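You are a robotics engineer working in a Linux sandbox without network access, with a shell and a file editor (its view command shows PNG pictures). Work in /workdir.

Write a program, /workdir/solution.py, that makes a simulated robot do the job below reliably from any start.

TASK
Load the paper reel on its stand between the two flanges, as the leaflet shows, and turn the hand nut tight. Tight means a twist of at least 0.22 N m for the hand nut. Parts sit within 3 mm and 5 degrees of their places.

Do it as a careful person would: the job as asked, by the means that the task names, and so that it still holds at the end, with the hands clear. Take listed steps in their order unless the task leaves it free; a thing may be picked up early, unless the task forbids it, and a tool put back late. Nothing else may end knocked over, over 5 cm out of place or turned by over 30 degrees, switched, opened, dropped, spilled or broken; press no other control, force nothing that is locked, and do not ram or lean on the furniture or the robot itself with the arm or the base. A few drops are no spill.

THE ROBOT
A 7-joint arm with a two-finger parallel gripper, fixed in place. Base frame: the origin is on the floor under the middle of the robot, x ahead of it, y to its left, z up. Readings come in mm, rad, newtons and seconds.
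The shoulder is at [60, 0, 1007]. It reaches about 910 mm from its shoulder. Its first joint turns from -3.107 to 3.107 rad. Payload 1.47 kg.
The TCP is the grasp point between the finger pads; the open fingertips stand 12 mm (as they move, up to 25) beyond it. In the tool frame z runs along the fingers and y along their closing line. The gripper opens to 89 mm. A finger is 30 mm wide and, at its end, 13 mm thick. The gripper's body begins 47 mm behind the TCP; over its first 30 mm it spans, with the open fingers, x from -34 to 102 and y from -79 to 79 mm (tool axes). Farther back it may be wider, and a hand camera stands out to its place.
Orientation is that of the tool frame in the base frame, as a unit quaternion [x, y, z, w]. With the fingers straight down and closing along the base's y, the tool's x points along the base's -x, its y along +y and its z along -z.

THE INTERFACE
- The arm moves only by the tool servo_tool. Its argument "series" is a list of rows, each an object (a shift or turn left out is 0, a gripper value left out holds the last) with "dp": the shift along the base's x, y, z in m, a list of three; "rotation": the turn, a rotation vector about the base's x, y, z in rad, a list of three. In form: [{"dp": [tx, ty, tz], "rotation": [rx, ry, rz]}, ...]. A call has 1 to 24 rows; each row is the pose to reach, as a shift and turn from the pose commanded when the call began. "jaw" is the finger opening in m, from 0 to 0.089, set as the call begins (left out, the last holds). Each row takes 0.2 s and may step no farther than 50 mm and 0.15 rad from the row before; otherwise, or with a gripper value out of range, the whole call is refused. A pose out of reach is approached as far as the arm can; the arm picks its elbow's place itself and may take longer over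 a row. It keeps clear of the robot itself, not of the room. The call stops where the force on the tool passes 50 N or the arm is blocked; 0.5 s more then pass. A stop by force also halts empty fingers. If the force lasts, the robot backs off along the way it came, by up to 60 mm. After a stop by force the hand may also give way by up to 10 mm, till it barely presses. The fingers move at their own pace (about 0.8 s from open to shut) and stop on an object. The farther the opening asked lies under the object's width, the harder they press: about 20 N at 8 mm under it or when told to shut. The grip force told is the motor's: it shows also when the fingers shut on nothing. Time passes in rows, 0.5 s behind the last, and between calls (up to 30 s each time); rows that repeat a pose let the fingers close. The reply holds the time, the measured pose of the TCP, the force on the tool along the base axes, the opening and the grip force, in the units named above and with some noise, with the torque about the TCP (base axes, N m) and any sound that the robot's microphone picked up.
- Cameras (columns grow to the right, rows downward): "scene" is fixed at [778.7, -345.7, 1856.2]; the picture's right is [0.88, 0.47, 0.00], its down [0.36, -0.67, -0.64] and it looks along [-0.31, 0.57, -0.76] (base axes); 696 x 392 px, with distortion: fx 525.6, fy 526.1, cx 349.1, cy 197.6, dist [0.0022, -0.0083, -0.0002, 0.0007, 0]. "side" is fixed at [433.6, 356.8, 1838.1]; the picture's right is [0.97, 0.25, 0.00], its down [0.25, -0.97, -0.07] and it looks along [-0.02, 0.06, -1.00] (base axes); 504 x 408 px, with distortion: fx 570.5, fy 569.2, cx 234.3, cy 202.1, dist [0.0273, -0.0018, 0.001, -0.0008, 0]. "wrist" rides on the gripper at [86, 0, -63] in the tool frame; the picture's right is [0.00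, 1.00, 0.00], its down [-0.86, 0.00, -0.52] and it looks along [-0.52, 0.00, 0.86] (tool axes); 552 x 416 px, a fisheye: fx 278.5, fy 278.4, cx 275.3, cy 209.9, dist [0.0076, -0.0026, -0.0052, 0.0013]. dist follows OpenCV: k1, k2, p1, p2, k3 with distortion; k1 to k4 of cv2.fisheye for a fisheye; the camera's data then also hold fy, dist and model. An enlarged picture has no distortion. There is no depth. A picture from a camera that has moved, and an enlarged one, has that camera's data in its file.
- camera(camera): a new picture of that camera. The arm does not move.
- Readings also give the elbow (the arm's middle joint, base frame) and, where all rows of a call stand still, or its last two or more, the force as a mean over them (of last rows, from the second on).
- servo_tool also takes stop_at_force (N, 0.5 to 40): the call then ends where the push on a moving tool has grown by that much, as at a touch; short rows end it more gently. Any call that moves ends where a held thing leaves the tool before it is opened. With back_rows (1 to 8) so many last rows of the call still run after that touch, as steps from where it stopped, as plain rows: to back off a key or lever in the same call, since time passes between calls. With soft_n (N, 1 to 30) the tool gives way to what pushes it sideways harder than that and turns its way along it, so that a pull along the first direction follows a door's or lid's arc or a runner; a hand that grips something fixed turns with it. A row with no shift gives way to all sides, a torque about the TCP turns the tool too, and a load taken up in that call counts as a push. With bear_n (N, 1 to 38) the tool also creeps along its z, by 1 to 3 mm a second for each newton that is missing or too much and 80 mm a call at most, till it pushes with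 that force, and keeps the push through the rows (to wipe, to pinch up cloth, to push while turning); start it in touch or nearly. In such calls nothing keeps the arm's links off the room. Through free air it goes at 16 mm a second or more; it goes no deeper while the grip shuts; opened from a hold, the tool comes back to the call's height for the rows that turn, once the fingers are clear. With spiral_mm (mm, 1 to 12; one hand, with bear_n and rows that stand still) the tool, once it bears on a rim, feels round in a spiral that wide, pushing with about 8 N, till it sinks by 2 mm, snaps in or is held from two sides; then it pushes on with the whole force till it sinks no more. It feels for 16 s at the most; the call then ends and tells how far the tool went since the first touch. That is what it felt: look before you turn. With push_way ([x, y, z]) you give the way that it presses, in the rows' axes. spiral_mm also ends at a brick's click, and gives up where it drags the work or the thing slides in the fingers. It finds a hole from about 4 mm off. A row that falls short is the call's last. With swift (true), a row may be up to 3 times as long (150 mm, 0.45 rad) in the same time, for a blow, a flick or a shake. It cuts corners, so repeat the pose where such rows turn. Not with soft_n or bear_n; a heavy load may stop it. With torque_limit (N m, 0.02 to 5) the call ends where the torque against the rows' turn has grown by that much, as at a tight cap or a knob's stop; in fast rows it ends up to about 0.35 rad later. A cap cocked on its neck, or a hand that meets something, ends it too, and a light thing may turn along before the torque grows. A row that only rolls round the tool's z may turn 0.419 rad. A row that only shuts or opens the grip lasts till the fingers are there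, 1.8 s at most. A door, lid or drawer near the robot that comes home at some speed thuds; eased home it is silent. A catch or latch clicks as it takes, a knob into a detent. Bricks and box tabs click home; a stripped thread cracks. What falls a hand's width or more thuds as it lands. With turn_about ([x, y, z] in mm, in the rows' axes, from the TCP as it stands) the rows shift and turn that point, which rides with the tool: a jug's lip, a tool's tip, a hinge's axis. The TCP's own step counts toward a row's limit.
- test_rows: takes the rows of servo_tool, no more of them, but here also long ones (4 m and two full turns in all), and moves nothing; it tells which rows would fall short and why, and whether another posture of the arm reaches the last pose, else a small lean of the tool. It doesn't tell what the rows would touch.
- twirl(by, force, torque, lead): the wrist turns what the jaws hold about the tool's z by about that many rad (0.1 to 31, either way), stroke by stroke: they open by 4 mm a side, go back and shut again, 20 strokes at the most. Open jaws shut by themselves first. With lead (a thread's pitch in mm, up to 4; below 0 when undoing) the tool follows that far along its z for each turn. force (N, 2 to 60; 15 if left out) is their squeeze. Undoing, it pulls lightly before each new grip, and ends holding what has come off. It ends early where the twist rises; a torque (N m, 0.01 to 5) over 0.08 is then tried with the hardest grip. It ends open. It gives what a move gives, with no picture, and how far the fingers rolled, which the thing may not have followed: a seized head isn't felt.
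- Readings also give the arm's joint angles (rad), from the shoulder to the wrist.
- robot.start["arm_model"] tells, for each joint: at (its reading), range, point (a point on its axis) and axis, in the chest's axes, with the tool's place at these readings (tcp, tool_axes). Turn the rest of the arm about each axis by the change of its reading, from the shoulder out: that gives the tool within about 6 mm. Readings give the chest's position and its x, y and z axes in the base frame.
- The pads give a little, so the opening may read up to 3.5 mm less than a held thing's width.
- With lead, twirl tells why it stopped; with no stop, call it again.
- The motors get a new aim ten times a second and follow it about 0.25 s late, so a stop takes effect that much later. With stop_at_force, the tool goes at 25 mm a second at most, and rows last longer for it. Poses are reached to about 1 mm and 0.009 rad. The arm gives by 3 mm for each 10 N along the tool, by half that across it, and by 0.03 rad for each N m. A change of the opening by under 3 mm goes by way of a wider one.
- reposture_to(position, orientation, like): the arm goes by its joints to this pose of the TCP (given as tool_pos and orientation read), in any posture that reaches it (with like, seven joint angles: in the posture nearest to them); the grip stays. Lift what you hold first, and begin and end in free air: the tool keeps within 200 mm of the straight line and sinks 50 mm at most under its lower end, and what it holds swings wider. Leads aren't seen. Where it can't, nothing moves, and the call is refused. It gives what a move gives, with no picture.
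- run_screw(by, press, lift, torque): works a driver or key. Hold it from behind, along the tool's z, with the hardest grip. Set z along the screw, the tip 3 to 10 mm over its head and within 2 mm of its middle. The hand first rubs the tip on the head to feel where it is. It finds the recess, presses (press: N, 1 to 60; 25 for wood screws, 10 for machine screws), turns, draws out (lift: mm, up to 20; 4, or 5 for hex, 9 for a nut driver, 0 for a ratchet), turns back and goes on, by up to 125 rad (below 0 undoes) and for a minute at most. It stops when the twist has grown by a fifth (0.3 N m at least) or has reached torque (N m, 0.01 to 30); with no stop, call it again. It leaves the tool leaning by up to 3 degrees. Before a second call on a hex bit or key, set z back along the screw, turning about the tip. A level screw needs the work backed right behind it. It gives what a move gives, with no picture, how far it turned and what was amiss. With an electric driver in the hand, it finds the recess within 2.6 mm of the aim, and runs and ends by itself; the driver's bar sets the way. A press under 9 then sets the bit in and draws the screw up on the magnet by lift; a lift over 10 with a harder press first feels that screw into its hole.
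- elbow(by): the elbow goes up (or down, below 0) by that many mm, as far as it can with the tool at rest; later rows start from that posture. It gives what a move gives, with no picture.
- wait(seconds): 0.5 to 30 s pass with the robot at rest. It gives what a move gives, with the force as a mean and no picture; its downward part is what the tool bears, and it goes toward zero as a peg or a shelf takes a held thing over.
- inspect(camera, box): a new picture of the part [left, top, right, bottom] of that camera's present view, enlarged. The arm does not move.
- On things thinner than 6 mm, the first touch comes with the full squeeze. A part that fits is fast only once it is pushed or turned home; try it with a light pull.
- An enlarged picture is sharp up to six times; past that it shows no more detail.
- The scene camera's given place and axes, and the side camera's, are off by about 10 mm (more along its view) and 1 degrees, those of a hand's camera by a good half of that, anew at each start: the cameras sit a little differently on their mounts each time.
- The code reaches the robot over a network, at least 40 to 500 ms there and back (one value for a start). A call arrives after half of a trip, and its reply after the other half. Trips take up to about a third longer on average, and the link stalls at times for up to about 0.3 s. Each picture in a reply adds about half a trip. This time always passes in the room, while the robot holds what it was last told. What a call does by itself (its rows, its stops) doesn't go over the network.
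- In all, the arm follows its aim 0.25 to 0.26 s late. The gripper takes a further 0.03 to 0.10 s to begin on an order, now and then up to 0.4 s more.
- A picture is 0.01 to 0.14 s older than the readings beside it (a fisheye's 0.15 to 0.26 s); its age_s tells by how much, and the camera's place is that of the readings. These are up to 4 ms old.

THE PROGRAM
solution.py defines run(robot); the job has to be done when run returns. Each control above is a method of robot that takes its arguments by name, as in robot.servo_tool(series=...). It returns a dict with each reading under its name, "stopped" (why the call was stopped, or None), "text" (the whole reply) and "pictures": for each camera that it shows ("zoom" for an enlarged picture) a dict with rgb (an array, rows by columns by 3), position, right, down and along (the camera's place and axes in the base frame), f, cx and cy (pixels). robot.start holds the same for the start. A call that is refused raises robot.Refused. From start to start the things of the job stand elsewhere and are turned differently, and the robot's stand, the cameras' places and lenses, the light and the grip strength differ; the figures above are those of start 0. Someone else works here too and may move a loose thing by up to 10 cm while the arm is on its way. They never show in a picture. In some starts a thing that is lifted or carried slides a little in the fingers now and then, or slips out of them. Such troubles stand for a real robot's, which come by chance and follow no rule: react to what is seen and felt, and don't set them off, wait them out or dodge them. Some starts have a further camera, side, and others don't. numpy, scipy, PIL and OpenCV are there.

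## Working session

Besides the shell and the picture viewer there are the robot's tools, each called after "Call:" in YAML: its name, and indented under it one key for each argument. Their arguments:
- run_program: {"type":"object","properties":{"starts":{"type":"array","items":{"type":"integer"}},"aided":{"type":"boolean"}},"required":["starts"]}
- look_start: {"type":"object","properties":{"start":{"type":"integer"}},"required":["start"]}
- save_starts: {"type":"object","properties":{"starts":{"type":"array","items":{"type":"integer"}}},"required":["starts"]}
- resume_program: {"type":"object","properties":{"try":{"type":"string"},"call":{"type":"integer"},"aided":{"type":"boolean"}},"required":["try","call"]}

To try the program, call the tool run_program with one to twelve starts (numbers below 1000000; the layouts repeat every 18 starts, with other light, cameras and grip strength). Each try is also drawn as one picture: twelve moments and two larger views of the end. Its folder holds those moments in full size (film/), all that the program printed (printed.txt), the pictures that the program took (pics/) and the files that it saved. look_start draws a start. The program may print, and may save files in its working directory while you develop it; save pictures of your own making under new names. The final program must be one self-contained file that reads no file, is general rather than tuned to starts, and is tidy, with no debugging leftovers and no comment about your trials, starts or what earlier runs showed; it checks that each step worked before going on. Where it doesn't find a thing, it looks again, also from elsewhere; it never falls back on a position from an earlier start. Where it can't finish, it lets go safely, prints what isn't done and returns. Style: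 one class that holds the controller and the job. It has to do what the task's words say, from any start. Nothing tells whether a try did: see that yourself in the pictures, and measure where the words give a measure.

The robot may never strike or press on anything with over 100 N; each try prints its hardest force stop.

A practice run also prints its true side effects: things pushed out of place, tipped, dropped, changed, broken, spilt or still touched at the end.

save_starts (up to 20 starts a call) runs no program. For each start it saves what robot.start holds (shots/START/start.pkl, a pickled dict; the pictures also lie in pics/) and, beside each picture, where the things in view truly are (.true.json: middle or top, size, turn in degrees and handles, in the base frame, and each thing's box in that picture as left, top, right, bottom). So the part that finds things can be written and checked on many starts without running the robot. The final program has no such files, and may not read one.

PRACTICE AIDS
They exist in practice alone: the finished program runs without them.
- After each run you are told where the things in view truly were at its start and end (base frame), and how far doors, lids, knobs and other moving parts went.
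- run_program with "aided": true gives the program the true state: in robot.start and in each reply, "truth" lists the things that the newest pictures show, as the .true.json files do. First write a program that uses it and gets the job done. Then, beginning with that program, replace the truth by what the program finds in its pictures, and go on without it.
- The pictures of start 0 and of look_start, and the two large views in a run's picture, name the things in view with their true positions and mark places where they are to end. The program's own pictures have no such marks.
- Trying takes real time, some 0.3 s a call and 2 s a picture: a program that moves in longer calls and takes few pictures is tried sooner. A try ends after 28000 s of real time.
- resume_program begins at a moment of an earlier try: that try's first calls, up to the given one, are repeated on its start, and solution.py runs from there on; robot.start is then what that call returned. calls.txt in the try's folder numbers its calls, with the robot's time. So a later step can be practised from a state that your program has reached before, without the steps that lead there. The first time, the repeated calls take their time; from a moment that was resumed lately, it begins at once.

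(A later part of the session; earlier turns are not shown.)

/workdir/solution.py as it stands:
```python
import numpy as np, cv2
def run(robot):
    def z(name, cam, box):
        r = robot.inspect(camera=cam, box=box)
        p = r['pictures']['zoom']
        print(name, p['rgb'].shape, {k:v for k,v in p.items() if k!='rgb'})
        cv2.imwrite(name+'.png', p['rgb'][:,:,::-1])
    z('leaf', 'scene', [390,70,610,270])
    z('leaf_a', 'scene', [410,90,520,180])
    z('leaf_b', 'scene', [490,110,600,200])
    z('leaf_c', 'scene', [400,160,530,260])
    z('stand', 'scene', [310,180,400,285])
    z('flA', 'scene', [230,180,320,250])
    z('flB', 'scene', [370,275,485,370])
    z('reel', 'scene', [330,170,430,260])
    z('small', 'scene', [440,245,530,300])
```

```bash
cd /workdir; ls -R runs/002_start1 | head -60; cd runs/002_start1; python3 -c "
import cv2,numpy as np,glob
f=lambda n: cv2.imread(glob.glob('**/'+n+'.png',recursive=True)[0])
cv2.imwrite('/tmp/a.png',np.vstack([np.hstack([f('leaf'),f('leaf_a')]),np.hstack([f('leaf_b'),f('leaf_c')])]))
cv2.imwrite('/tmp/b.png',np.vstack([np.hstack([f('stand'),f('flA')]),np.hstack([f('flB'),f('reel')]),np.hstack([f('small'),f('small')])]))
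"
```

```text
runs/002_start1:
calls.txt
film
film.png
flA.png
flB.png
leaf.png
leaf_a.png
leaf_b.png
leaf_c.png
pics
printed.txt
reel.png
small.png
solution.py
stand.png

runs/002_start1/film:
00_0s.png
01_0s.png
02_0s.png
03_0s.png
04_0s.png
05_0s.png
06_1s.png
07_1s.png
08_1s.png
09_1s.png
10_1s.png
11_1s.png

runs/002_start1/pics:
000_scene.json
000_scene.png
000_side.json
000_side.png
000_wrist.json
000_wrist.png
001_zoom.json
001_zoom.png
002_zoom.json
002_zoom.png
003_zoom.json
003_zoom.png
004_zoom.json
004_zoom.png
005_zoom.json
005_zoom.png
006_zoom.json
006_zoom.png
007_zoom.json
007_zoom.png
008_zoom.json
008_zoom.png
009_zoom.json
009_zoom.png
```

View /tmp/a.png

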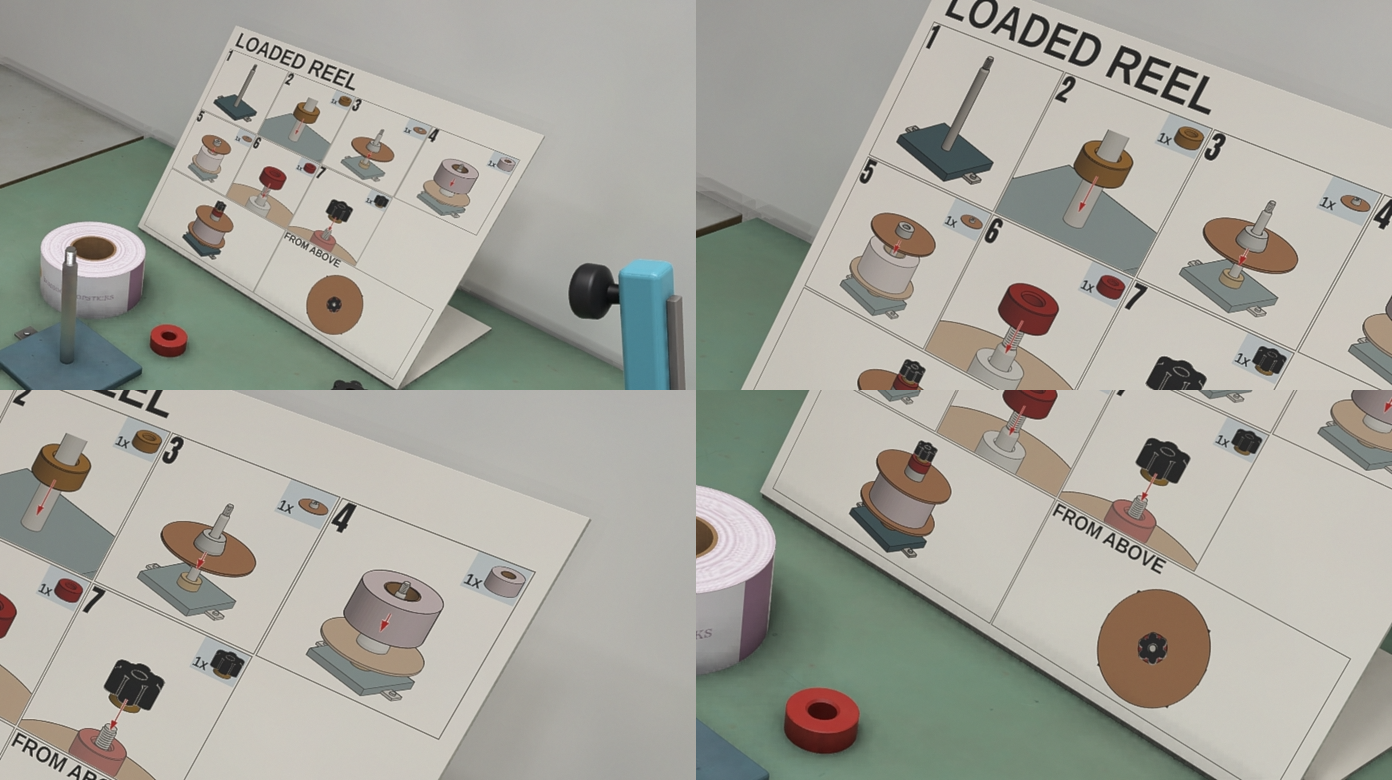

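View /tmp/b.png

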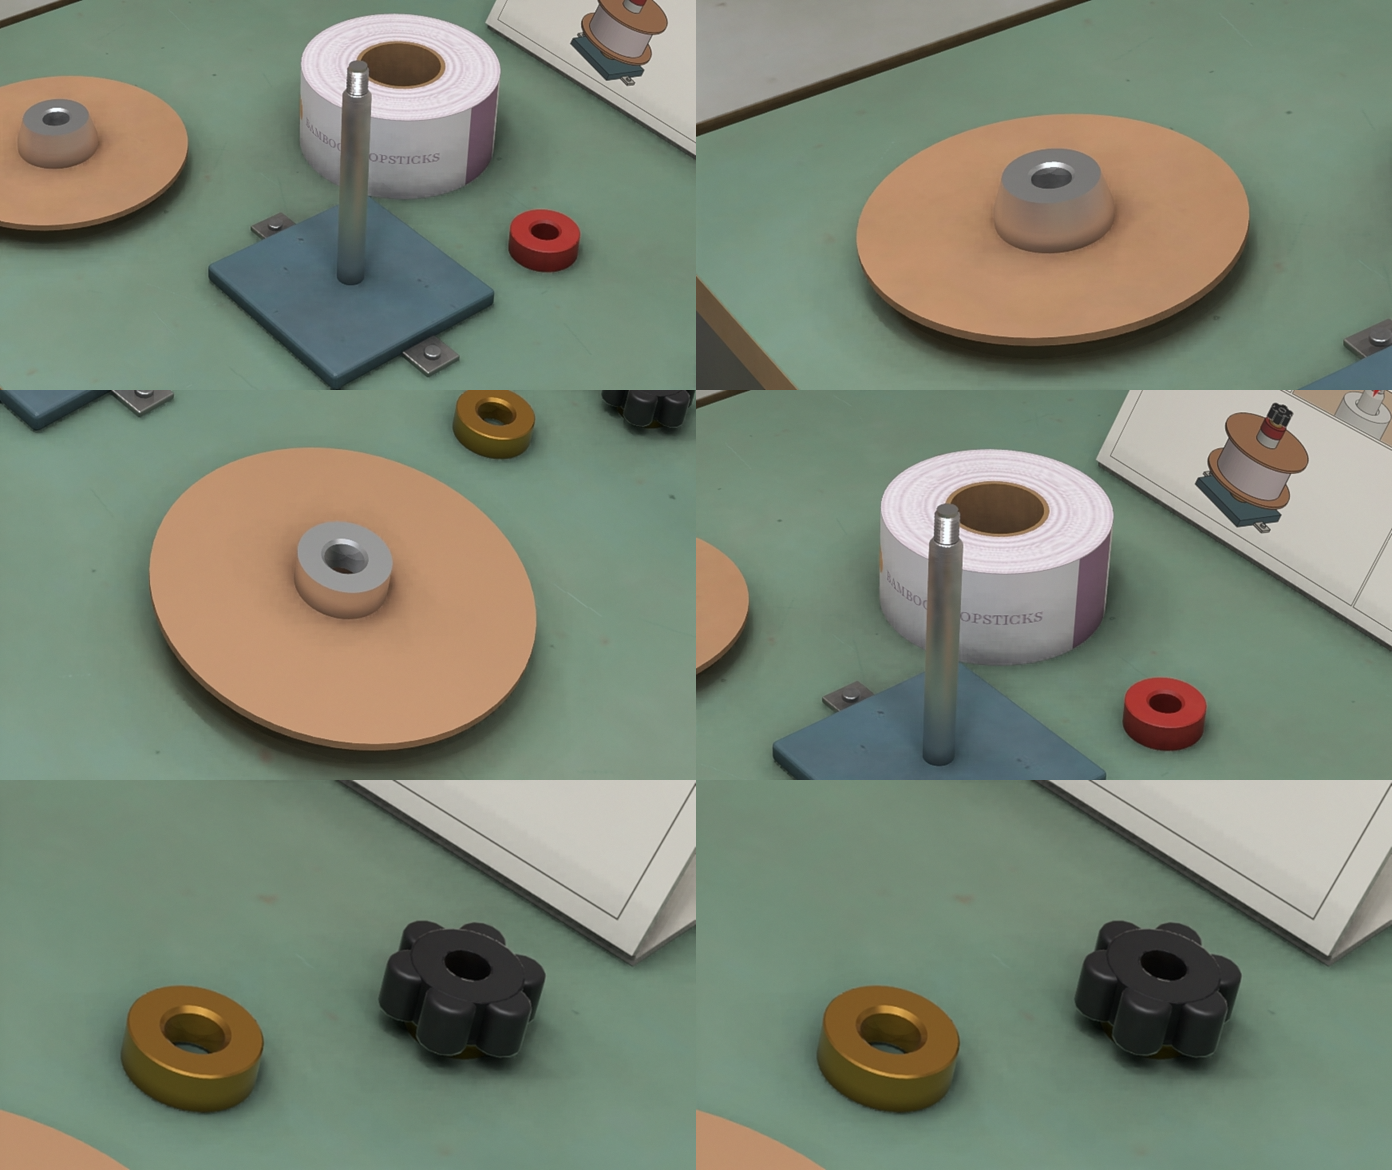

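View /workdir/runs/002_start1/film.png

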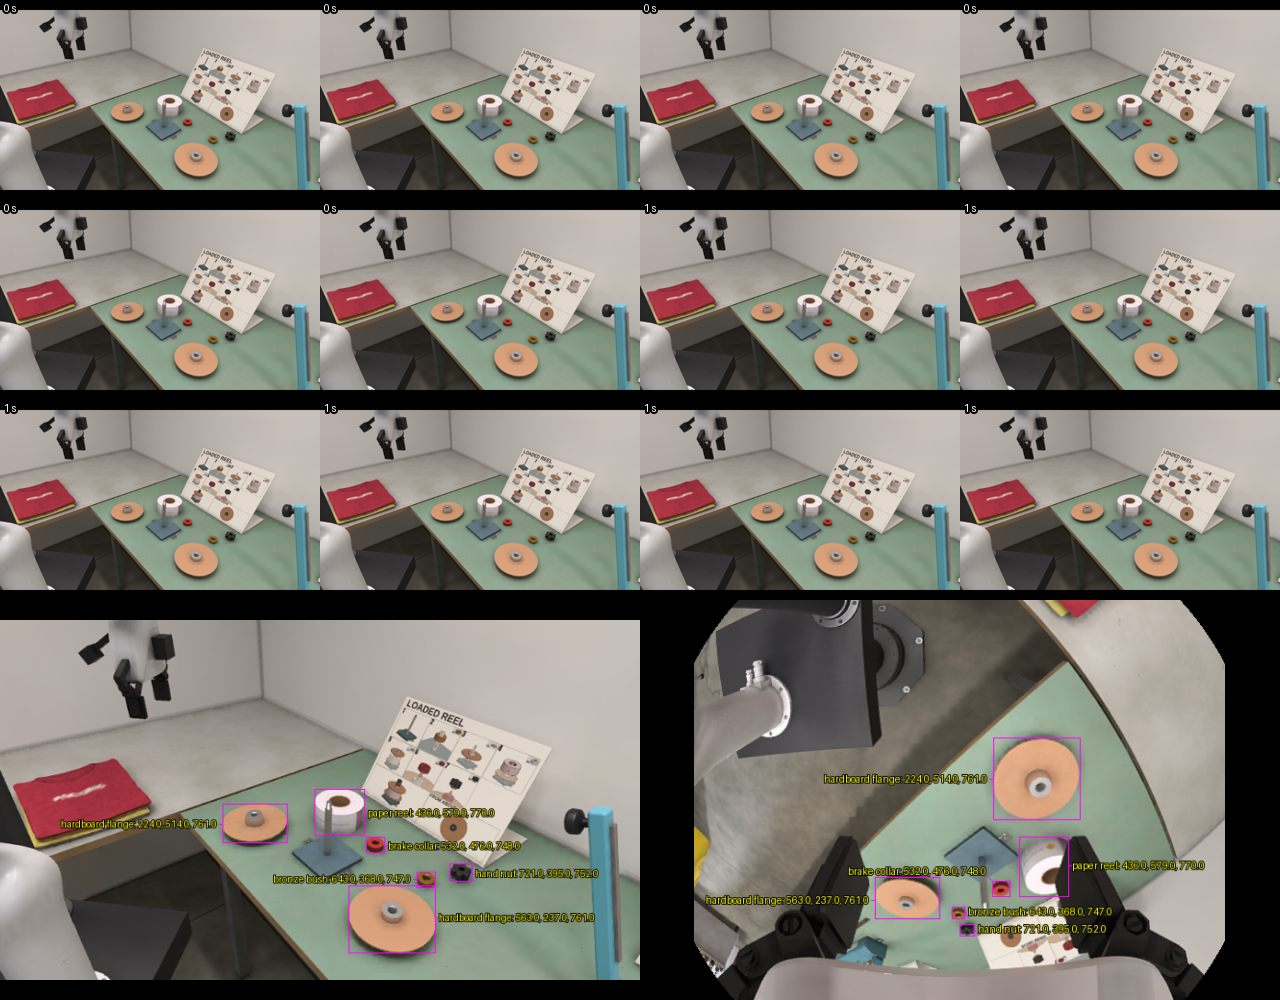

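```bash
mkdir -p /workdir/dev; cd /workdir; cat > dev/base.py <<'E'
import numpy as np, cv2, pickle, os, time
from scipy.spatial.transform import Rotation as Rot

def down(yaw, tilt=0.0):
    """tool rotation: fingers down, camera looks toward heading yaw"""
    return Rot.from_euler('z', yaw) * Rot.from_quat([0,1,0,0]) * Rot.from_euler('y', tilt)

class Dev:
    def __init__(s, robot):
        s.robot = robot; s.r = robot.start; s.log = []
        s.log.append(('start', s.r))
    @property
    def p(s): return np.array(s.r['tool_pos'], float)
    @property
    def R(s): return Rot.from_quat(s.r['orientation'])
    def go(s, p, R=None, step=40., hold=1, name='', **kw):
        R = s.R if R is None else R
        dp = np.array(p, float) - s.p; rv = (R * s.R.inv()).as_rotvec()
        n = int(max(1, np.ceil(np.linalg.norm(dp)/step), np.ceil(np.linalg.norm(rv)/0.14)))
        if n + hold > 24:
            s.go(s.p + dp/2, Rot.from_rotvec(rv/2)*s.R, step, 0, **kw)
            return s.go(p, R, step, hold, name, **kw)
        rows = [dict(dp=list(dp*min(1,(i+1)/n)/1000), rotation=list(rv*min(1,(i+1)/n))) for i in range(n+hold)]
        s.r = s.robot.servo_tool(series=rows, **kw)
        s.log.append((name, s.r))
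        print(name, 't', s.r['t'], 'pos', s.r['tool_pos'], 'err', np.round(s.p-p,1), np.round((s.R*R.inv()).as_rotvec(),4), 'F', s.r['force'], 'T', s.r['ft_torque'], 'w', s.r['gripper_width'], s.r['gripper_force'], s.r['stopped'], list(s.r.get('pictures',{})))
        return s.r
    def cam(s, name, cam='wrist'):
        r = s.robot.camera(camera=cam); s.log.append((name, r))
        cv2.imwrite(name+'.png', r['pictures'][cam]['rgb'][:,:,::-1]); return r
    def zoom(s, name, cam, box):
        r = s.robot.inspect(camera=cam, box=[int(b) for b in box]); s.log.append((name, r))
        cv2.imwrite(name+'.png', r['pictures']['zoom']['rgb'][:,:,::-1]); return r
    def save(s):
        pickle.dump(s.log, open('log.pkl','wb'))

def project(c, P):
    d = np.atleast_2d(P) - c['position']
    x, y, z = d @ c['right'], d @ c['down'], d @ c['along']
    if c.get('model') == 'fisheye':
        r = np.hypot(x, y) + 1e-12; t = np.arctan2(r, z); k = c['dist']
        td = t*(1+k[0]*t**2+k[1]*t**4+k[2]*t**6+k[3]*t**8)
        return np.stack([c['cx']+c['f']*td*x/r, c['cy']+c['fy']*td*y/r], -1)
    return np.stack([c['cx']+c['f']*x/z, c['cy']+c.get('fy',c['f'])*y/z], -1)
def boxat(c, P, half):
    u = project(c, P)[0]; h, w = c['rgb'].shape[:2]
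    return [max(0,u[0]-half*w/h), max(0,u[1]-half), min(w,u[0]+half*w/h), min(h,u[1]+half)]
E
cat dev/base.py > solution.py; cat >> solution.py <<'E'
def run(robot):
    d = Dev(robot)
    print(os.getcwd(), os.listdir('.'), os.path.exists('/workdir/dev/base.py'))
    print(robot.start.get('truth'))
    sc = robot.start['pictures']['scene']
    S = np.array([412., 405., 750.])
    P = np.array([380, 250, 1000.])
    d.go([200,330,1100], down(0.5))
    print(d.r['text']); print({k:v for k,v in d.r.items() if k not in('pictures','text')})
    a = np.arctan2(*(P-sc['position'])[[1,0]])
    d.go(P, down(a), name='a')
    d.zoom('g_front', 'scene', boxat(sc, P+[0,0,60], 60))
    d.cam('w_a')
    d.go(P, down(a-np.pi/2), name='b')
    d.zoom('g_side', 'scene', boxat(sc, P+[0,0,60], 60))
    d.cam('w_b')
    d.go(P, down(a-np.pi/2), name='b', jaw=0.038, hold=5)
    d.cam('w_b38')
    d.go(P, down(a), name='a')
    d.zoom('g_front38', 'scene', boxat(sc, P+[0,0,60], 60))
    d.go(P, down(a), name='a', jaw=0.0, hold=5)
    d.zoom('g_front0', 'scene', boxat(sc, P+[0,0,60], 60))
    d.cam('w_a0')
    d.go(P, down(a), name='a', jaw=0.089, hold=5)
    d.save()
E
```

```text
(no output)
```

Call:
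run_program:
  starts: [1]
  aided: true

```text
start 1: the program ran to its end; ended at 17 s after 15 calls; force stops 0; side effects: none; picture: runs/003_start1/film.png
truly, at the start (base frame, mm): bronze bush middle [643.0, 368.0, 747.0], turned 53.0 degrees; hardboard flange middle [224.0, 514.0, 761.0], turned -42.0 degrees; paper reel middle [436.0, 579.0, 770.0], turned 47.0 degrees; hardboard flange middle [563.0, 237.0, 761.0], turned -60.0 degrees; brake collar middle [532.0, 476.0, 748.0], turned 36.0 degrees; hand nut middle [721.0, 395.0, 752.0], turned -55.0 degrees
truly, at the end (base frame, mm): bronze bush middle [643.0, 368.0, 747.0], turned 53.0 degrees; hardboard flange middle [224.0, 514.0, 761.0], turned -42.0 degrees; paper reel middle [436.0, 579.0, 770.0], turned 47.0 degrees; hardboard flange middle [563.0, 237.0, 761.0], turned -60.0 degrees; brake collar middle [532.0, 476.0, 748.0], turned 36.0 degrees; hand nut middle [721.0, 395.0, 752.0], turned -55.0 degrees
 0.01]
gripper_width: 88.9
gripper_force: 0.0
joint angles: [1.459, -0.408, -0.229, 2.044, -0.086, 1.499, -2.386]
elbow: [65.8, -66.8, 1296.9]
joints allow a turn about the tool's z of: [5.934, -0.698]
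chest position: [0.1, 0.2, 1006.9]
chest axes: [[1.0, 0.0, 0.0], [0.0, 1.0, 0.0], [0.0, 0.0, 1.0]]
{'stopped': None, 't': 1.6, 'tool_pos': [200.9, 330.1, 1101.2], 'orientation': [-0.247, 0.969, 0.0, -0.002], 'force': [1.0, -0.2, 0.8], 'ft_torque': [-0.03, -0.02, 0.01], 'gripper_width': 88.9, 'gripper_force': 0.0, 'joint angles': [1.459, -0.408, -0.229, 2.044, -0.086, 1.499, -2.386], 'elbow': [65.8, -66.8, 1296.9], "joints allow a turn about the tool's z of": [5.934, -0.698], 'chest position': [0.1, 0.2, 1006.9], 'chest axes': [[1.0, 0.0, 0.0], [0.0, 1.0, 0.0], [0.0, 0.0, 1.0]], 'truth': [{'name': 'bronze bush', 'centre': [643.0, 368.0, 747.0], 'size': [38.0, 36.0, 14.0], 'yaw': 53.0, 'tilt': 0, 'foot_top_z': [740.0, 754.0]}, {'name': 'hardboard flange', 'centre': [224.0, 514.0, 761.0], 'size': [164.0, 164.0, 42.0], 'yaw': -42.0, 'tilt': 0, 'foot_top_z': [740.0, 782.0]}, {'name': 'paper reel', 'centre': [436.0, 579.0, 770.0], 'size': [128.0, 128.0, 60.0], 'yaw': 47.0, 'tilt': 0, 'foot_top_z': [740.0, 800.0]}, {'name': 'hardboard flange', 'centre': [563.0, 237.0, 761.0], 'size': [164.0, 164.0, 42.0], 'yaw': -60.0, 'tilt': 180, 'foot_top_z': [740.0, 782.0]}, {'name': 'brake collar', 'centre': [532.0, 476.0, 748.0], 'size': [42.0, 40.0, 16.0], 'yaw': 36.0, 'tilt': 0, 'foot_top_z': [740.0, 756.0]}, {'name': 'hand nut', 'centre': [721.0, 395.0, 752.0], 'size': [45.0, 41.0, 24.0], 'yaw': -55.0, 'tilt': 0, 'foot_top_z': [740.0, 764.0]}]}
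a t 4.8 pos [375.4, 250.7, 1002.9] err [-4.6  0.7  2.9] [ 0.0069  0.002  -0.0367] F [0.2, -0.2, 0.7] T [0.0, -0.02, 0.02] w 88.9 0.1 None []
b t 8.8 pos [378.5, 251.4, 997.8] err [-1.5  1.4 -2.2] [-0.0063  0.0035  0.0079] F [0.1, 0.1, 0.1] T [0.0, -0.01, 0.02] w 88.9 0.0 None []
b t 10.8 pos [380.2, 250.1, 1000.8] err [0.2 0.1 0.8] [ 0.004   0.0003 -0.0062] F [0.1, -0.8, 0.3] T [0.01, 0.03, 0.01] w 37.3 0.0 None []
a t 14.0 pos [379.8, 250.6, 1000.7] err [-0.2  0.6  0.7] [ 0.0069  0.002  -0.0523] F [-0.4, -0.6, 0.1] T [-0.03, -0.02, 0.0] w 37.3 0.0 None []
a t 15.4 pos [379.9, 250.5, 1000.3] err [-0.1  0.5  0.3] [ 0.0028  0.0002 -0.0495] F [0.2, 0.0, 0.4] T [0.01, -0.01, 0.0] w 0.0 22.9 None []
a t 17.5 pos [379.0, 249.7, 999.7] err [-1.  -0.3 -0.3] [-0.0043  0.0011 -0.0495] F [-0.3, 0.5, 0.9] T [0.01, 0.02, 0.0] w 88.3 0.0 None []
```

```bash
cd /workdir/runs/003_start1; head -5 printed.txt | cut -c1-400; cat calls.txt | cut -c1-200; cat > /workdir/dev/mont.py <<'E'
import cv2,numpy as np,sys,os
def mont(files,out,cols=2,w=None):
    ims=[cv2.imread(f) for f in files]
    if w: ims=[cv2.resize(i,(w,int(i.shape[0]*w/i.shape[1])),interpolation=cv2.INTER_AREA if w<i.shape[1] else cv2.INTER_CUBIC) for i in ims]
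    H=max(i.shape[0] for i in ims);W=max(i.shape[1] for i in ims)
    rows=(len(ims)+cols-1)//cols
    M=np.zeros((rows*H,cols*W,3),np.uint8)
    for k,(i,f) in enumerate(zip(ims,files)):
        i=i.copy(); cv2.putText(i,os.path.basename(f)[:-4],(3,14),0,0.5,(0,0,255),1)
        M[k//cols*H:k//cols*H+i.shape[0],k%cols*W:k%cols*W+i.shape[1]]=i
    cv2.imwrite(out,M)
if __name__=='__main__':
    mont(sys.argv[4:],sys.argv[1],int(sys.argv[2]),int(sys.argv[3]) or None)
E
python3 /workdir/dev/mont.py /tmp/a.png 2 0 g_front.png g_side.png g_front38.png g_front0.png;python3 /workdir/dev/mont.py /tmp/b.png 2 0 w_*.png
```

```text
/workdir/runs/003_start1 ['.link', 'solution.py', 'printed.txt', 'pics'] True
[{'name': 'bronze bush', 'centre': [643.0, 368.0, 747.0], 'size': [38.0, 36.0, 14.0], 'yaw': 53.0, 'tilt': 0, 'foot_top_z': [740.0, 754.0]}, {'name': 'hardboard flange', 'centre': [224.0, 514.0, 761.0], 'size': [164.0, 164.0, 42.0], 'yaw': -42.0, 'tilt': 0, 'foot_top_z': [740.0, 782.0]}, {'name': 'paper reel', 'centre': [436.0, 579.0, 770.0], 'size': [128.0, 128.0, 60.0], 'yaw': 47.0, 'tilt': 0, '
 t 1.6 pos [200.9, 330.1, 1101.2] err [0.9 0.1 1.2] [-0.001   0.0039 -0.0008] F [1.0, -0.2, 0.8] T [-0.03, -0.02, 0.01] w 88.9 0.0 None []
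t: 1.6
tool_pos: [200.9, 330.1, 1101.2]
1 1.6 s servo_tool
2 4.8 s servo_tool
3 4.8 s inspect
4 5.0 s camera
5 8.8 s servo_tool
6 8.9 s inspect
7 9.0 s camera
8 10.8 s servo_tool
9 10.9 s camera
10 14.0 s servo_tool
11 14.1 s inspect
12 15.4 s servo_tool
13 15.5 s inspect
14 15.6 s camera
15 17.5 s servo_tool
```

View /tmp/a.png

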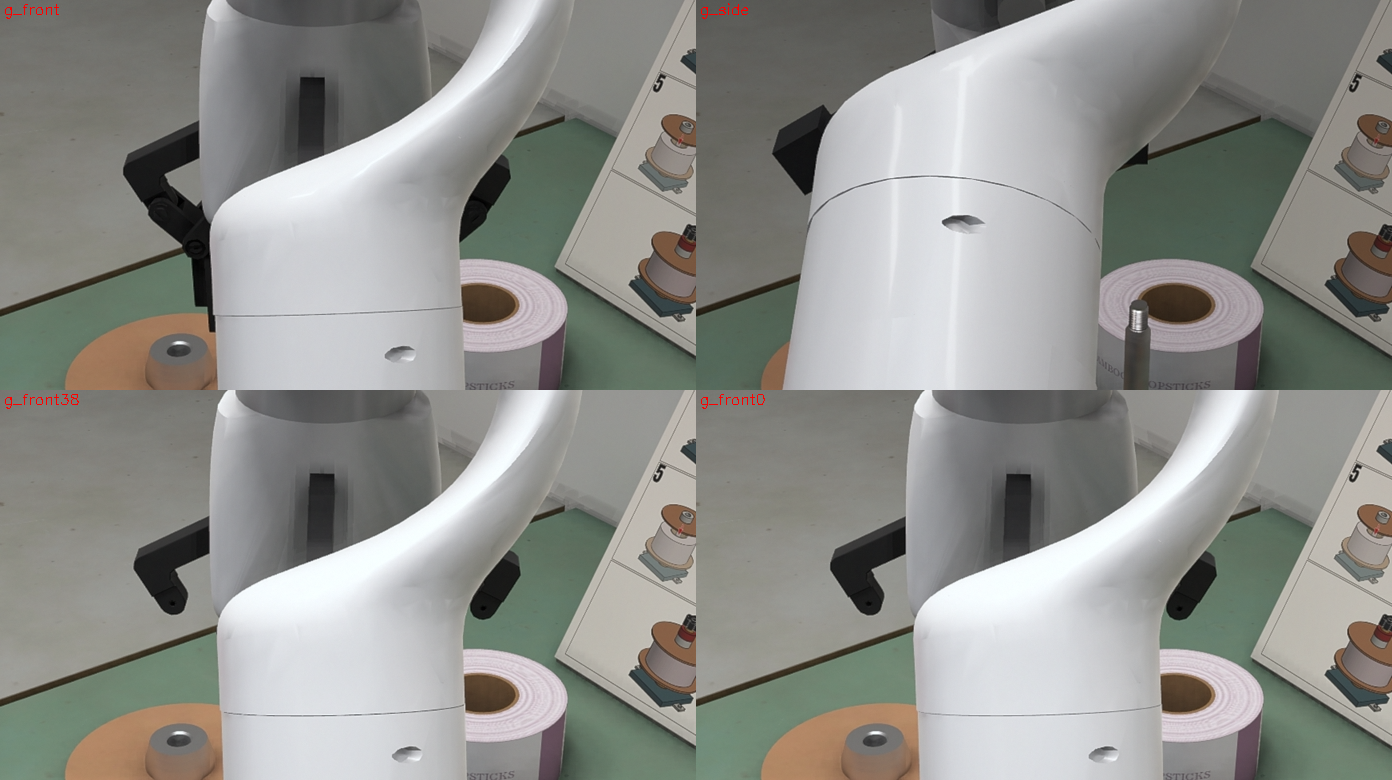

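View /tmp/b.png

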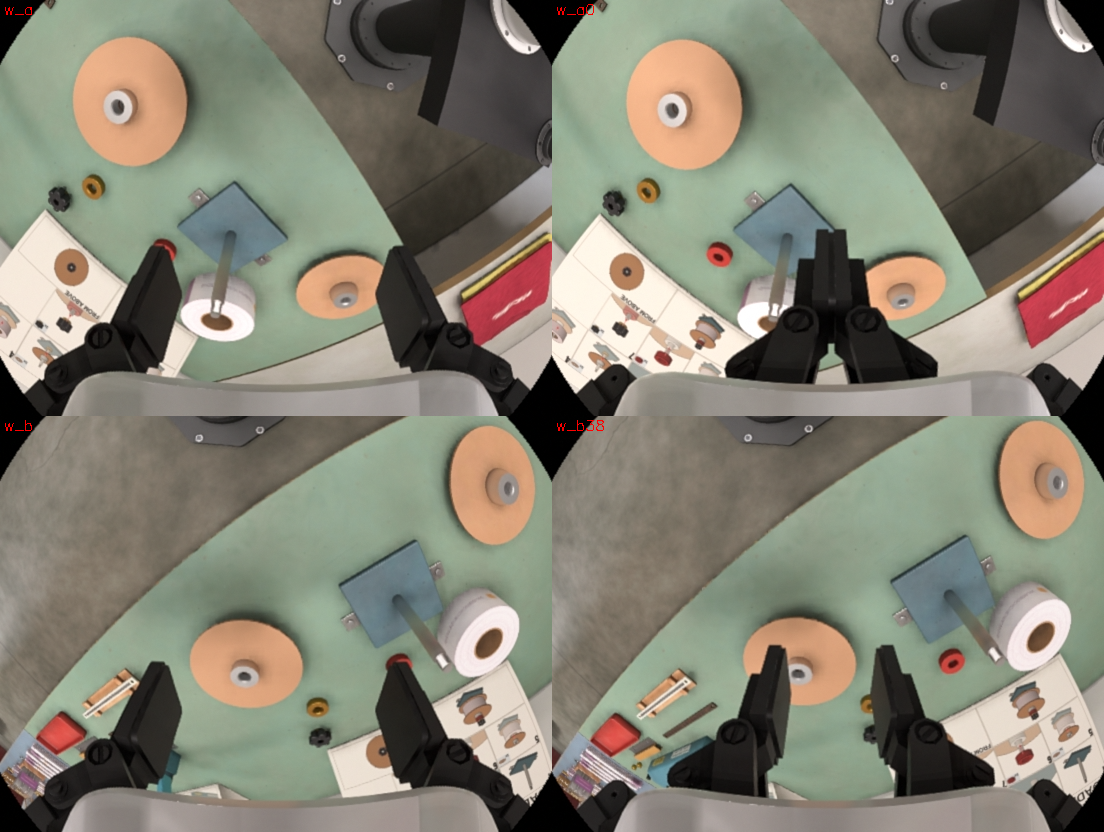

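```bash
cd /workdir; cat dev/base.py > solution.py; cat >> solution.py <<'E'
def run(robot):
    d = Dev(robot)
    sc = robot.start['pictures']['scene']
    P = np.array([330, 400, 1060.])
    v = P + [0,0,50] - sc['position']; v /= np.linalg.norm(v)
    z = np.array([0,0,-1.]); z -= v*(z@v); z /= np.linalg.norm(z)
    # view along tool x
    x = -v; Rf = Rot.from_matrix(np.stack([x, np.cross(z,x), z],1))
    y = -v; Rs = Rot.from_matrix(np.stack([np.cross(y,z), y, z],1))
    print(Rf.as_matrix(), Rs.as_matrix())
    for R,n in ((Rf,'f'),(Rs,'s')):
        for jaw in (0.089,0.038,0.0):
            d.go(P, R, name=n, jaw=jaw, hold=6)
            d.zoom(f'g_{n}{int(jaw*1000)}', 'scene', boxat(sc, P-60*z, 75))
    d.go(P, down(-1.), name='a', jaw=0.089, hold=5)
    S = np.array([412., 410., 750.])
    for k,yaw in enumerate((-0.3,-1.3,-2.3,-3.3,-4.3)):
        for h in (1030,930):
            d.go([S[0],S[1],h], down(yaw), name='v',hold=3)
            d.cam(f'v{k}_{h}')
            c = d.log[-1][1]['pictures']['wrist']
            d.zoom(f'z{k}_{h}','wrist', boxat(c, S+[0,0,100], 70))
    d.save()
E
```

```text
(no output)
```

Call:
run_program:
  starts: [14]
  aided: true

```text
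start 14: the program ran to its end; ended at 46 s after 43 calls; force stops 0; side effects: none; picture: runs/004_start14/film.png
truly, at the start (base frame, mm): bronze bush middle [314.0, 304.0, 747.0], turned 29.0 degrees; hardboard flange middle [268.0, 469.0, 761.0], turned 138.0 degrees; paper reel middle [382.0, 600.0, 770.0], turned 39.0 degrees; hardboard flange middle [481.0, 242.0, 761.0], turned -56.0 degrees; brake collar middle [605.0, 358.0, 748.0], turned 104.0 degrees; hand nut middle [623.0, 458.0, 752.0], turned 138.0 degrees
truly, at the end (base frame, mm): bronze bush middle [314.0, 304.0, 747.0], turned 29.0 degrees; hardboard flange middle [268.0, 469.0, 761.0], turned 138.0 degrees; paper reel middle [382.0, 600.0, 770.0], turned 39.0 degrees; hardboard flange middle [481.0, 242.0, 761.0], turned -56.0 degrees; brake collar middle [605.0, 358.0, 748.0], turned 104.0 degrees; hand nut middle [623.0, 458.0, 752.0], turned 138.0 degrees; leaflet middle [601.0, 723.0, 873.0], turned -34.0 degrees
 -0.49285187]
 [-0.98889384  0.12884992  0.07407208]
 [ 0.          0.49838704 -0.86695465]]
f t 2.6 pos [330.2, 400.3, 1060.2] err [0.2 0.3 0.2] [-0.0005 -0.0006  0.0002] F [-0.6, -0.6, 0.3] T [0.02, -0.01, -0.02] w 88.7 0.0 None []
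f t 5.3 pos [330.0, 399.4, 1060.2] err [ 0.  -0.6  0.2] [-0.0005 -0.0006  0.0002] F [-0.4, 0.3, -0.9] T [0.01, -0.01, 0.0] w 38.5 0.0 None []
f t 7.4 pos [330.2, 400.3, 1060.2] err [0.2 0.3 0.2] [-0.0005 -0.0006  0.0002] F [-0.1, 0.5, -0.2] T [0.0, 0.02, -0.01] w 0.1 19.9 None []
s t 11.8 pos [330.1, 399.6, 1059.0] err [ 0.1 -0.4 -1. ] [-0.0006  0.0016 -0.0015] F [-0.7, 0.0, 1.1] T [0.03, -0.01, -0.01] w 88.9 0.0 None []
s t 13.9 pos [330.0, 400.7, 1060.2] err [0.  0.7 0.2] [-0.0014  0.002   0.006 ] F [-0.1, 0.2, -0.3] T [-0.02, -0.01, -0.03] w 38.3 0.0 None []
s t 16.1 pos [329.8, 399.3, 1060.3] err [-0.2 -0.7  0.3] [-0.0009  0.002  -0.0029] F [-0.3, 0.5, 0.6] T [0.0, 0.01, 0.01] w 0.1 19.8 None []
a t 21.4 pos [329.7, 400.3, 1060.5] err [-0.3  0.3  0.5] [-0.0026  0.0037  0.0011] F [-0.6, 0.6, 0.0] T [0.02, -0.01, 0.02] w 88.7 0.0 None []
v t 23.5 pos [412.3, 409.3, 1029.0] err [ 0.3 -0.7 -1. ] [-0.0009 -0.0059 -0.001 ] F [0.5, 0.3, 0.4] T [0.01, 0.05, 0.01] w 88.7 0.0 None []
v t 25.6 pos [411.6, 409.7, 930.8] err [-0.4 -0.3  0.8] [ 0.0006  0.004  -0.001 ] F [0.4, 0.3, 0.2] T [-0.03, 0.01, 0.01] w 88.7 0.1 None []
v t 28.6 pos [412.9, 410.6, 1030.3] err [0.9 0.6 0.3] [ 0.0032 -0.0024  0.0014] F [-0.4, -0.8, -0.1] T [-0.01, -0.01, 0.02] w 88.7 0.0 None []
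v t 30.6 pos [411.4, 410.2, 929.5] err [-0.6  0.2 -0.5] [-0.0016  0.0012  0.0002] F [-1.0, 0.0, -0.4] T [0.0, -0.04, 0.02] w 88.7 0.0 None []
v t 33.6 pos [411.9, 410.0, 1029.6] err [-0.1  0.  -0.4] [ 0.0026 -0.001  -0.0011] F [0.1, -0.2, 0.0] T [-0.01, -0.02, -0.03] w 88.7 0.1 None []
v t 35.6 pos [412.1, 410.3, 929.8] err [ 0.1  0.3 -0.2] [-0.0035  0.0028  0.0016] F [0.0, -0.6, 0.0] T [0.0, 0.02, -0.01] w 88.7 0.0 None []
v t 38.6 pos [412.0, 410.1, 1030.1] err [0.  0.1 0.1] [ 0.0018 -0.0022 -0.0017] F [-0.5, 0.1, 0.2] T [-0.02, -0.01, -0.01] w 88.7 0.0 None []
v t 40.6 pos [412.4, 409.8, 929.6] err [ 0.4 -0.2 -0.4] [-0.002   0.0002  0.0003] F [0.4, 0.1, 0.1] T [-0.02, 0.01, 0.04] w 88.7 0.0 None []
v t 43.6 pos [411.3, 411.2, 1030.1] err [-0.7  1.2  0.1] [ 0.     0.    -0.001] F [-0.2, 0.5, 0.1] T [0.03, -0.02, -0.02] w 88.7 0.1 None []
v t 45.6 pos [411.4, 407.9, 930.5] err [-0.6 -2.1  0.5] [ 0.     0.    -0.001] F [-0.2, 0.4, 1.2] T [0.01, 0.0, 0.01] w 88.7 0.1 None []
```

```bash
cd /workdir/runs/004_start14; python3 /workdir/dev/mont.py /tmp/a.png 2 0 g_f89.png g_s89.png g_f38.png g_s38.png g_f0.png g_s0.png;python3 /workdir/dev/mont.py /tmp/b.png 3 0 v0_1030.png v1_930.png v3_1030.png z0_1030.png z1_930.png z3_1030.png
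```

```text
(no output)
```

View /tmp/a.png

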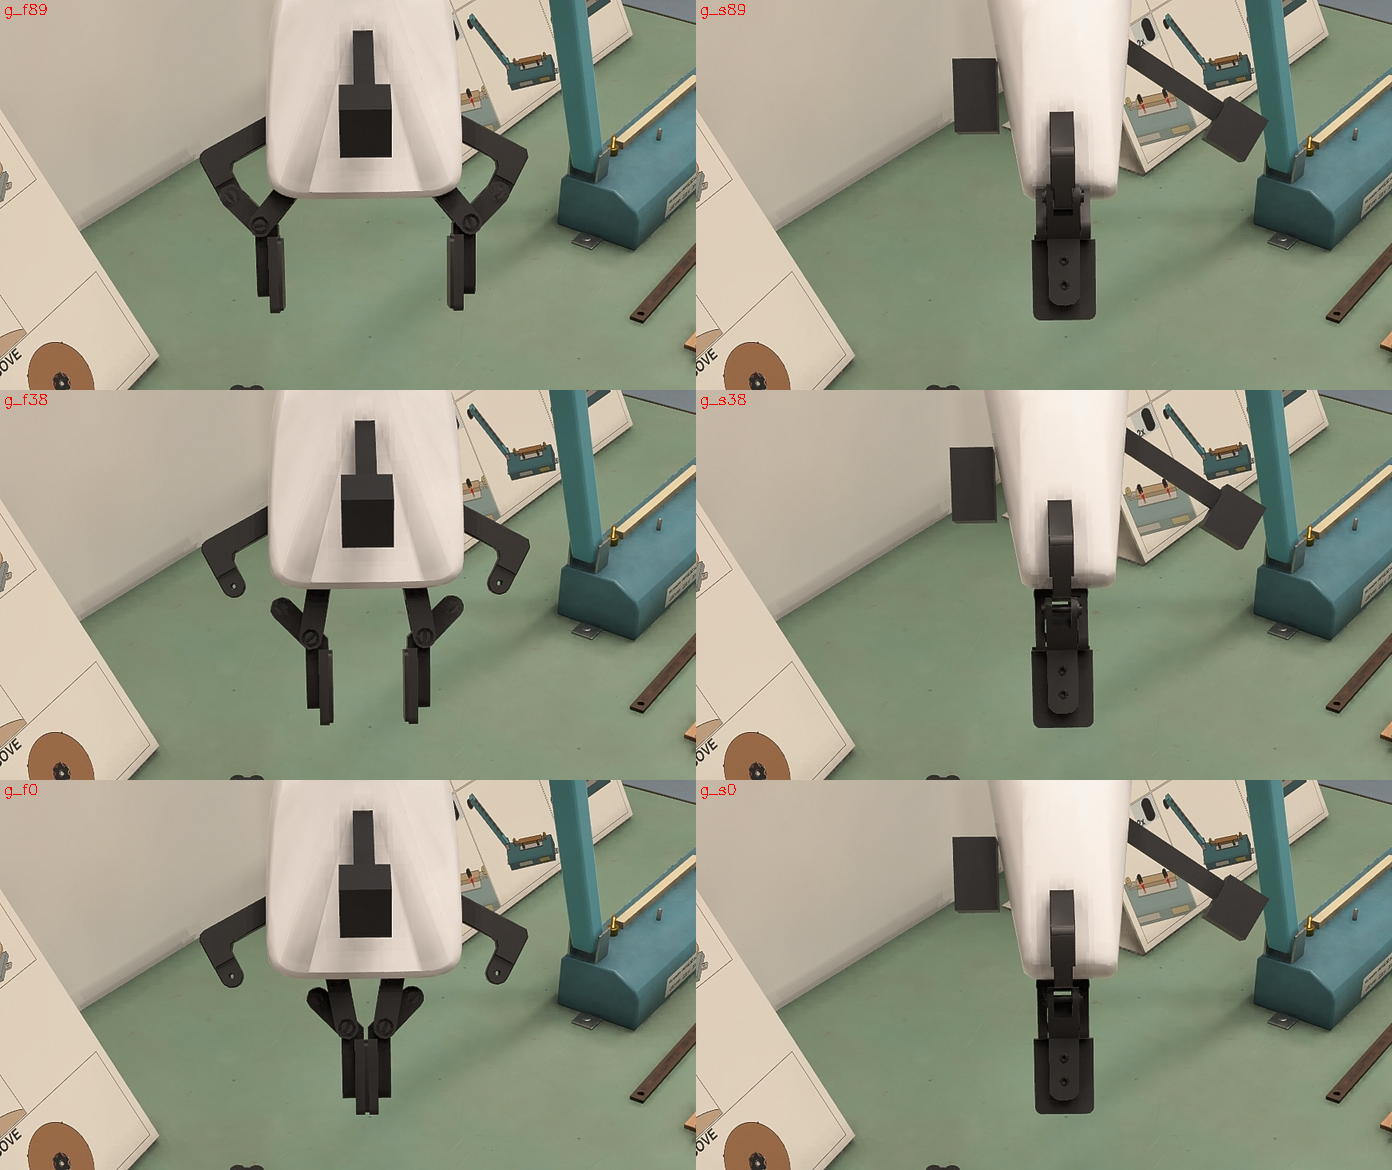

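View /tmp/b.png

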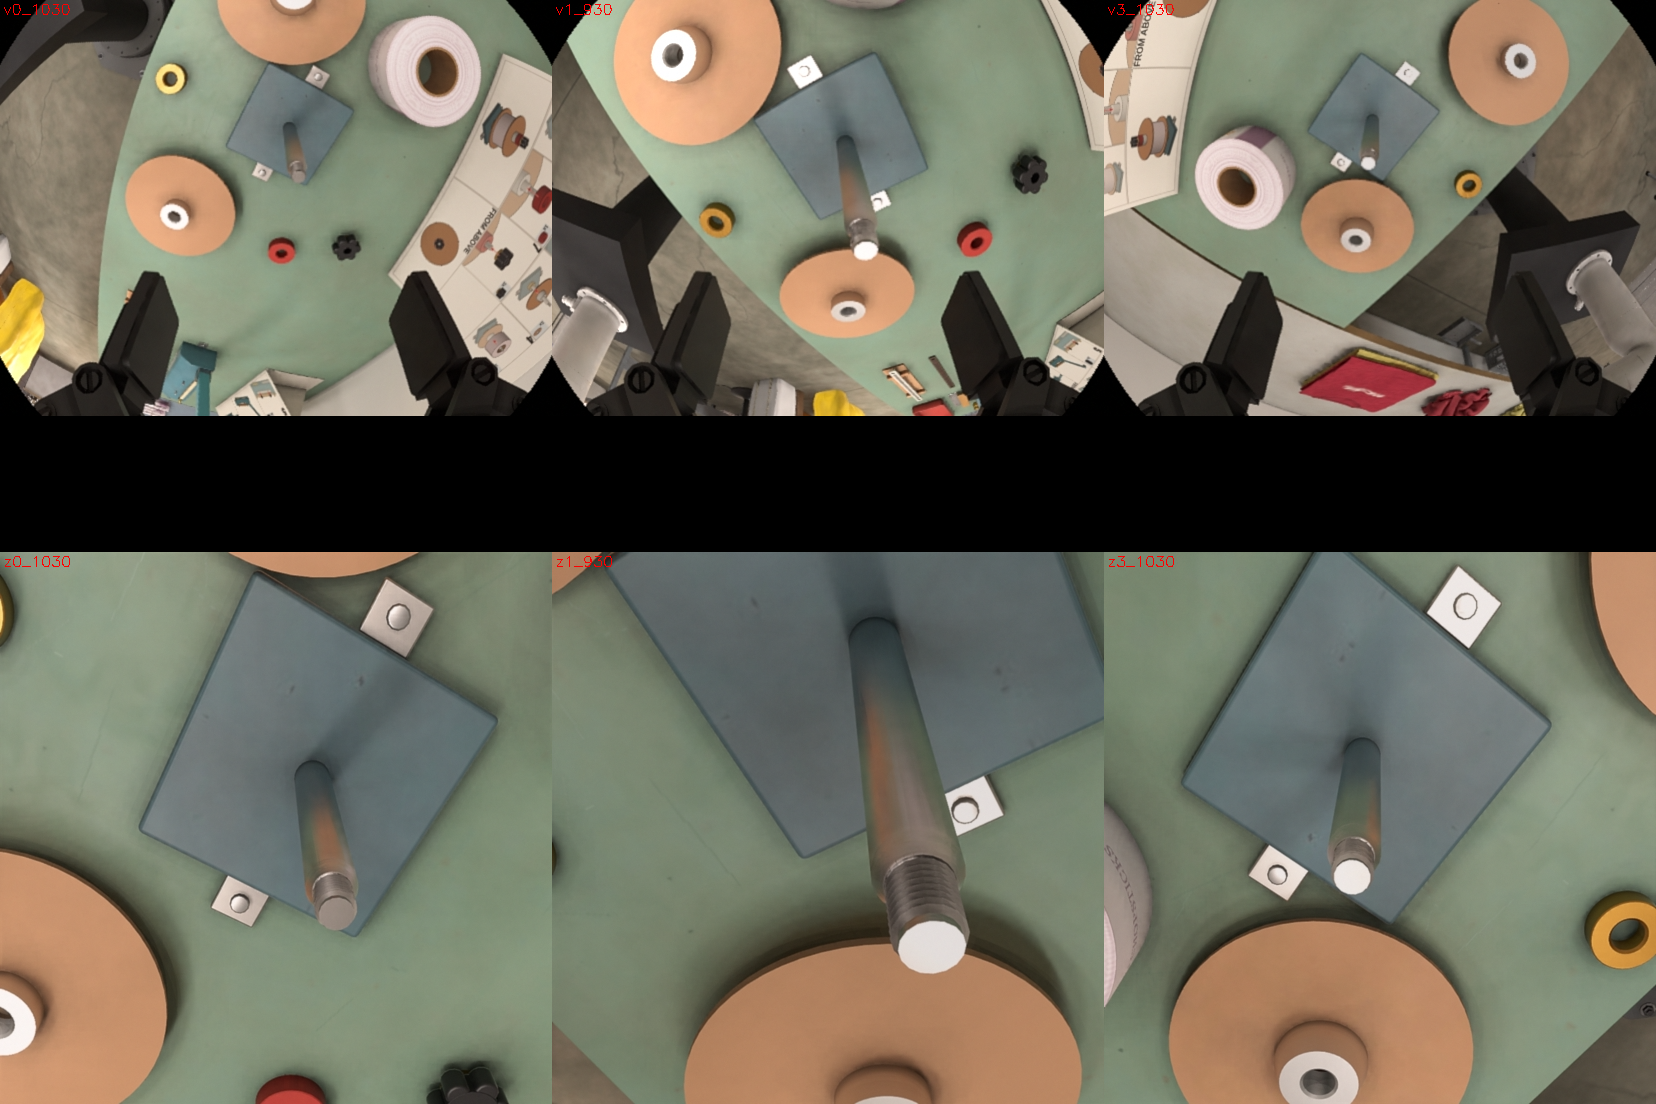

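```bash
cd /workdir; cat > /tmp/c.py <<'E'
import pickle, numpy as np
from scipy.spatial.transform import Rotation as Rot
np.set_printoptions(suppress=True,precision=4,linewidth=200)
log=pickle.load(open('runs/004_start14/log.pkl','rb'))
for n,r in log:
    if n[0] in 'vz' and r.get('pictures'):
        k=list(r['pictures'])[0]; c=r['pictures'][k]
        if 'tool_pos' in r: p=np.array(r['tool_pos']); R=Rot.from_quat(r['orientation'])
        print(n,k,c['rgb'].shape,c['f'],c['cx'],c['cy'],c['age_s'],R.inv().apply(c['position']-p),R.inv().apply(c['right']),R.inv().apply(c['along']), 'tool_pos' in r)
print(log[-1][1]['text']); print(log[-2][1]['text']); print(log[-1][1].keys())
E
python3 /tmp/c.py
```

```text
Traceback (most recent call last):
  File "/tmp/c.py", line 9, in <module>
    print(n,k,c['rgb'].shape,c['f'],c['cx'],c['cy'],c['age_s'],R.inv().apply(c['position']-p),R.inv().apply(c['right']),R.inv().apply(c['along']), 'tool_pos' in r)
                                                               ^
NameError: name 'R' is not defined. Did you mean: 'r'?
```

```bash
cd /workdir; sed -i "s/^    if n\[0\] in 'vz' and r.get('pictures'):/    if 'tool_pos' in r: p=np.array(r['tool_pos']); R=Rot.from_quat(r['orientation'])\n&/" /tmp/c.py; python3 /tmp/c.py
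```

```text
v0_1030 wrist (416, 552, 3) 278.5 275.3 209.9 0.246 [ 86.585  -0.451 -63.515] [-0.0001  1.      0.0007] [-0.5157 -0.0007  0.8567] False
z0_1030 zoom (552, 552, 3) 737.7 273.6 449.1 0.223 [ 86.6805  -0.4807 -63.5156] [-0.0001  0.9999  0.0008] [-0.5159 -0.0008  0.8567] False
v0_930 wrist (416, 552, 3) 278.5 275.3 209.9 0.23 [ 86.7704  -0.6185 -63.4571] [ 0.0005  1.     -0.0009] [-0.5177  0.001   0.8556] False
z0_930 zoom (552, 552, 3) 779.0 273.6 275.4 0.24 [ 86.7704  -0.6185 -63.4571] [ 0.0005  1.     -0.0009] [-0.5177  0.001   0.8556] False
v1_1030 wrist (416, 552, 3) 278.5 275.3 209.9 0.226 [ 86.0258  -0.9534 -63.3956] [ 0.0008  1.     -0.0005] [-0.5176  0.0008  0.8557] False
z1_1030 zoom (552, 552, 3) 738.2 279.9 446.3 0.246 [ 85.9293  -0.9806 -63.2959] [ 0.0008  1.     -0.0004] [-0.5176  0.0008  0.8557] False
v1_930 wrist (416, 552, 3) 278.5 275.3 209.9 0.243 [ 86.0031  -0.9908 -63.3026] [ 0.0013  1.0001 -0.0001] [-0.5171  0.0007  0.8559] False
z1_930 zoom (552, 552, 3) 778.0 270.3 278.7 0.229 [ 86.0031  -0.9908 -63.3026] [ 0.0013  1.0001 -0.0001] [-0.5171  0.0008  0.8559] False
v2_1030 wrist (416, 552, 3) 278.5 275.3 209.9 0.225 [ 84.8005  -0.1403 -63.6761] [0.0005 1.     0.0005] [-0.5163 -0.0002  0.8564] False
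z2_1030 zoom (552, 552, 3) 737.3 276.8 449.0 0.225 [ 84.8005  -0.1403 -63.6761] [0.0006 0.9999 0.0006] [-0.5163 -0.0002  0.8564] False
v2_930 wrist (416, 552, 3) 278.5 275.3 209.9 0.222 [ 85.5183  -0.4808 -63.683 ] [0.001  0.9999 0.0007] [-0.5161 -0.      0.8565] False
z2_930 zoom (552, 552, 3) 778.0 273.6 281.8 0.232 [ 85.5183  -0.4808 -63.683 ] [0.001  0.9999 0.0007] [-0.5161  0.      0.8565] False
v3_1030 wrist (416, 552, 3) 278.5 275.3 209.9 0.218 [ 85.275    0.2888 -63.9445] [ 0.0004  1.     -0.0002] [-0.5171  0.0003  0.856 ] False
z3_1030 zoom (552, 552, 3) 737.3 276.8 449.0 0.238 [ 85.3735   0.2731 -63.8443] [ 0.0005  1.     -0.0002] [-0.5171  0.0003  0.856 ] False
v3_930 wrist (416, 552, 3) 278.5 275.3 209.9 0.225 [ 85.2969   0.9051 -63.6848] [-0.0004  1.      0.0013] [-0.5174 -0.0012  0.8558] False
z3_930 zoom (552, 552, 3) 778.0 283.1 281.8 0.235 [ 85.2969   0.9051 -63.6848] [-0.0003  1.      0.0012] [-0.5174 -0.0011  0.8558] False
v4_1030 wrist (416, 552, 3) 278.5 275.3 209.9 0.221 [ 86.3314   0.6822 -63.8   ] [ 0.0016  1.     -0.0003] [-0.5172  0.0011  0.8559] False
z4_1030 zoom (552, 552, 3) 736.3 279.9 452.1 0.231 [ 86.3314   0.6822 -63.7   ] [ 0.0016  1.     -0.0004] [-0.5171  0.0011  0.8559] False
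v4_930 wrist (416, 552, 3) 278.5 275.3 209.9 0.218 [ 86.4347   0.9455 -63.8   ] [ 0.0018  0.9999 -0.0007] [-0.5172  0.0015  0.8559] False
z4_930 zoom (552, 552, 3) 782.6 291.3 272.3 0.238 [ 86.343    0.9055 -63.8   ] [ 0.0018  1.     -0.0006] [-0.5171  0.0014  0.8559] False
2.81 times; it has an f, cx and cy of its own
taken
dict_keys(['stopped', 'text', '2.81 times; it has an f, cx and cy of its own', 'truth', 'pictures'])
```

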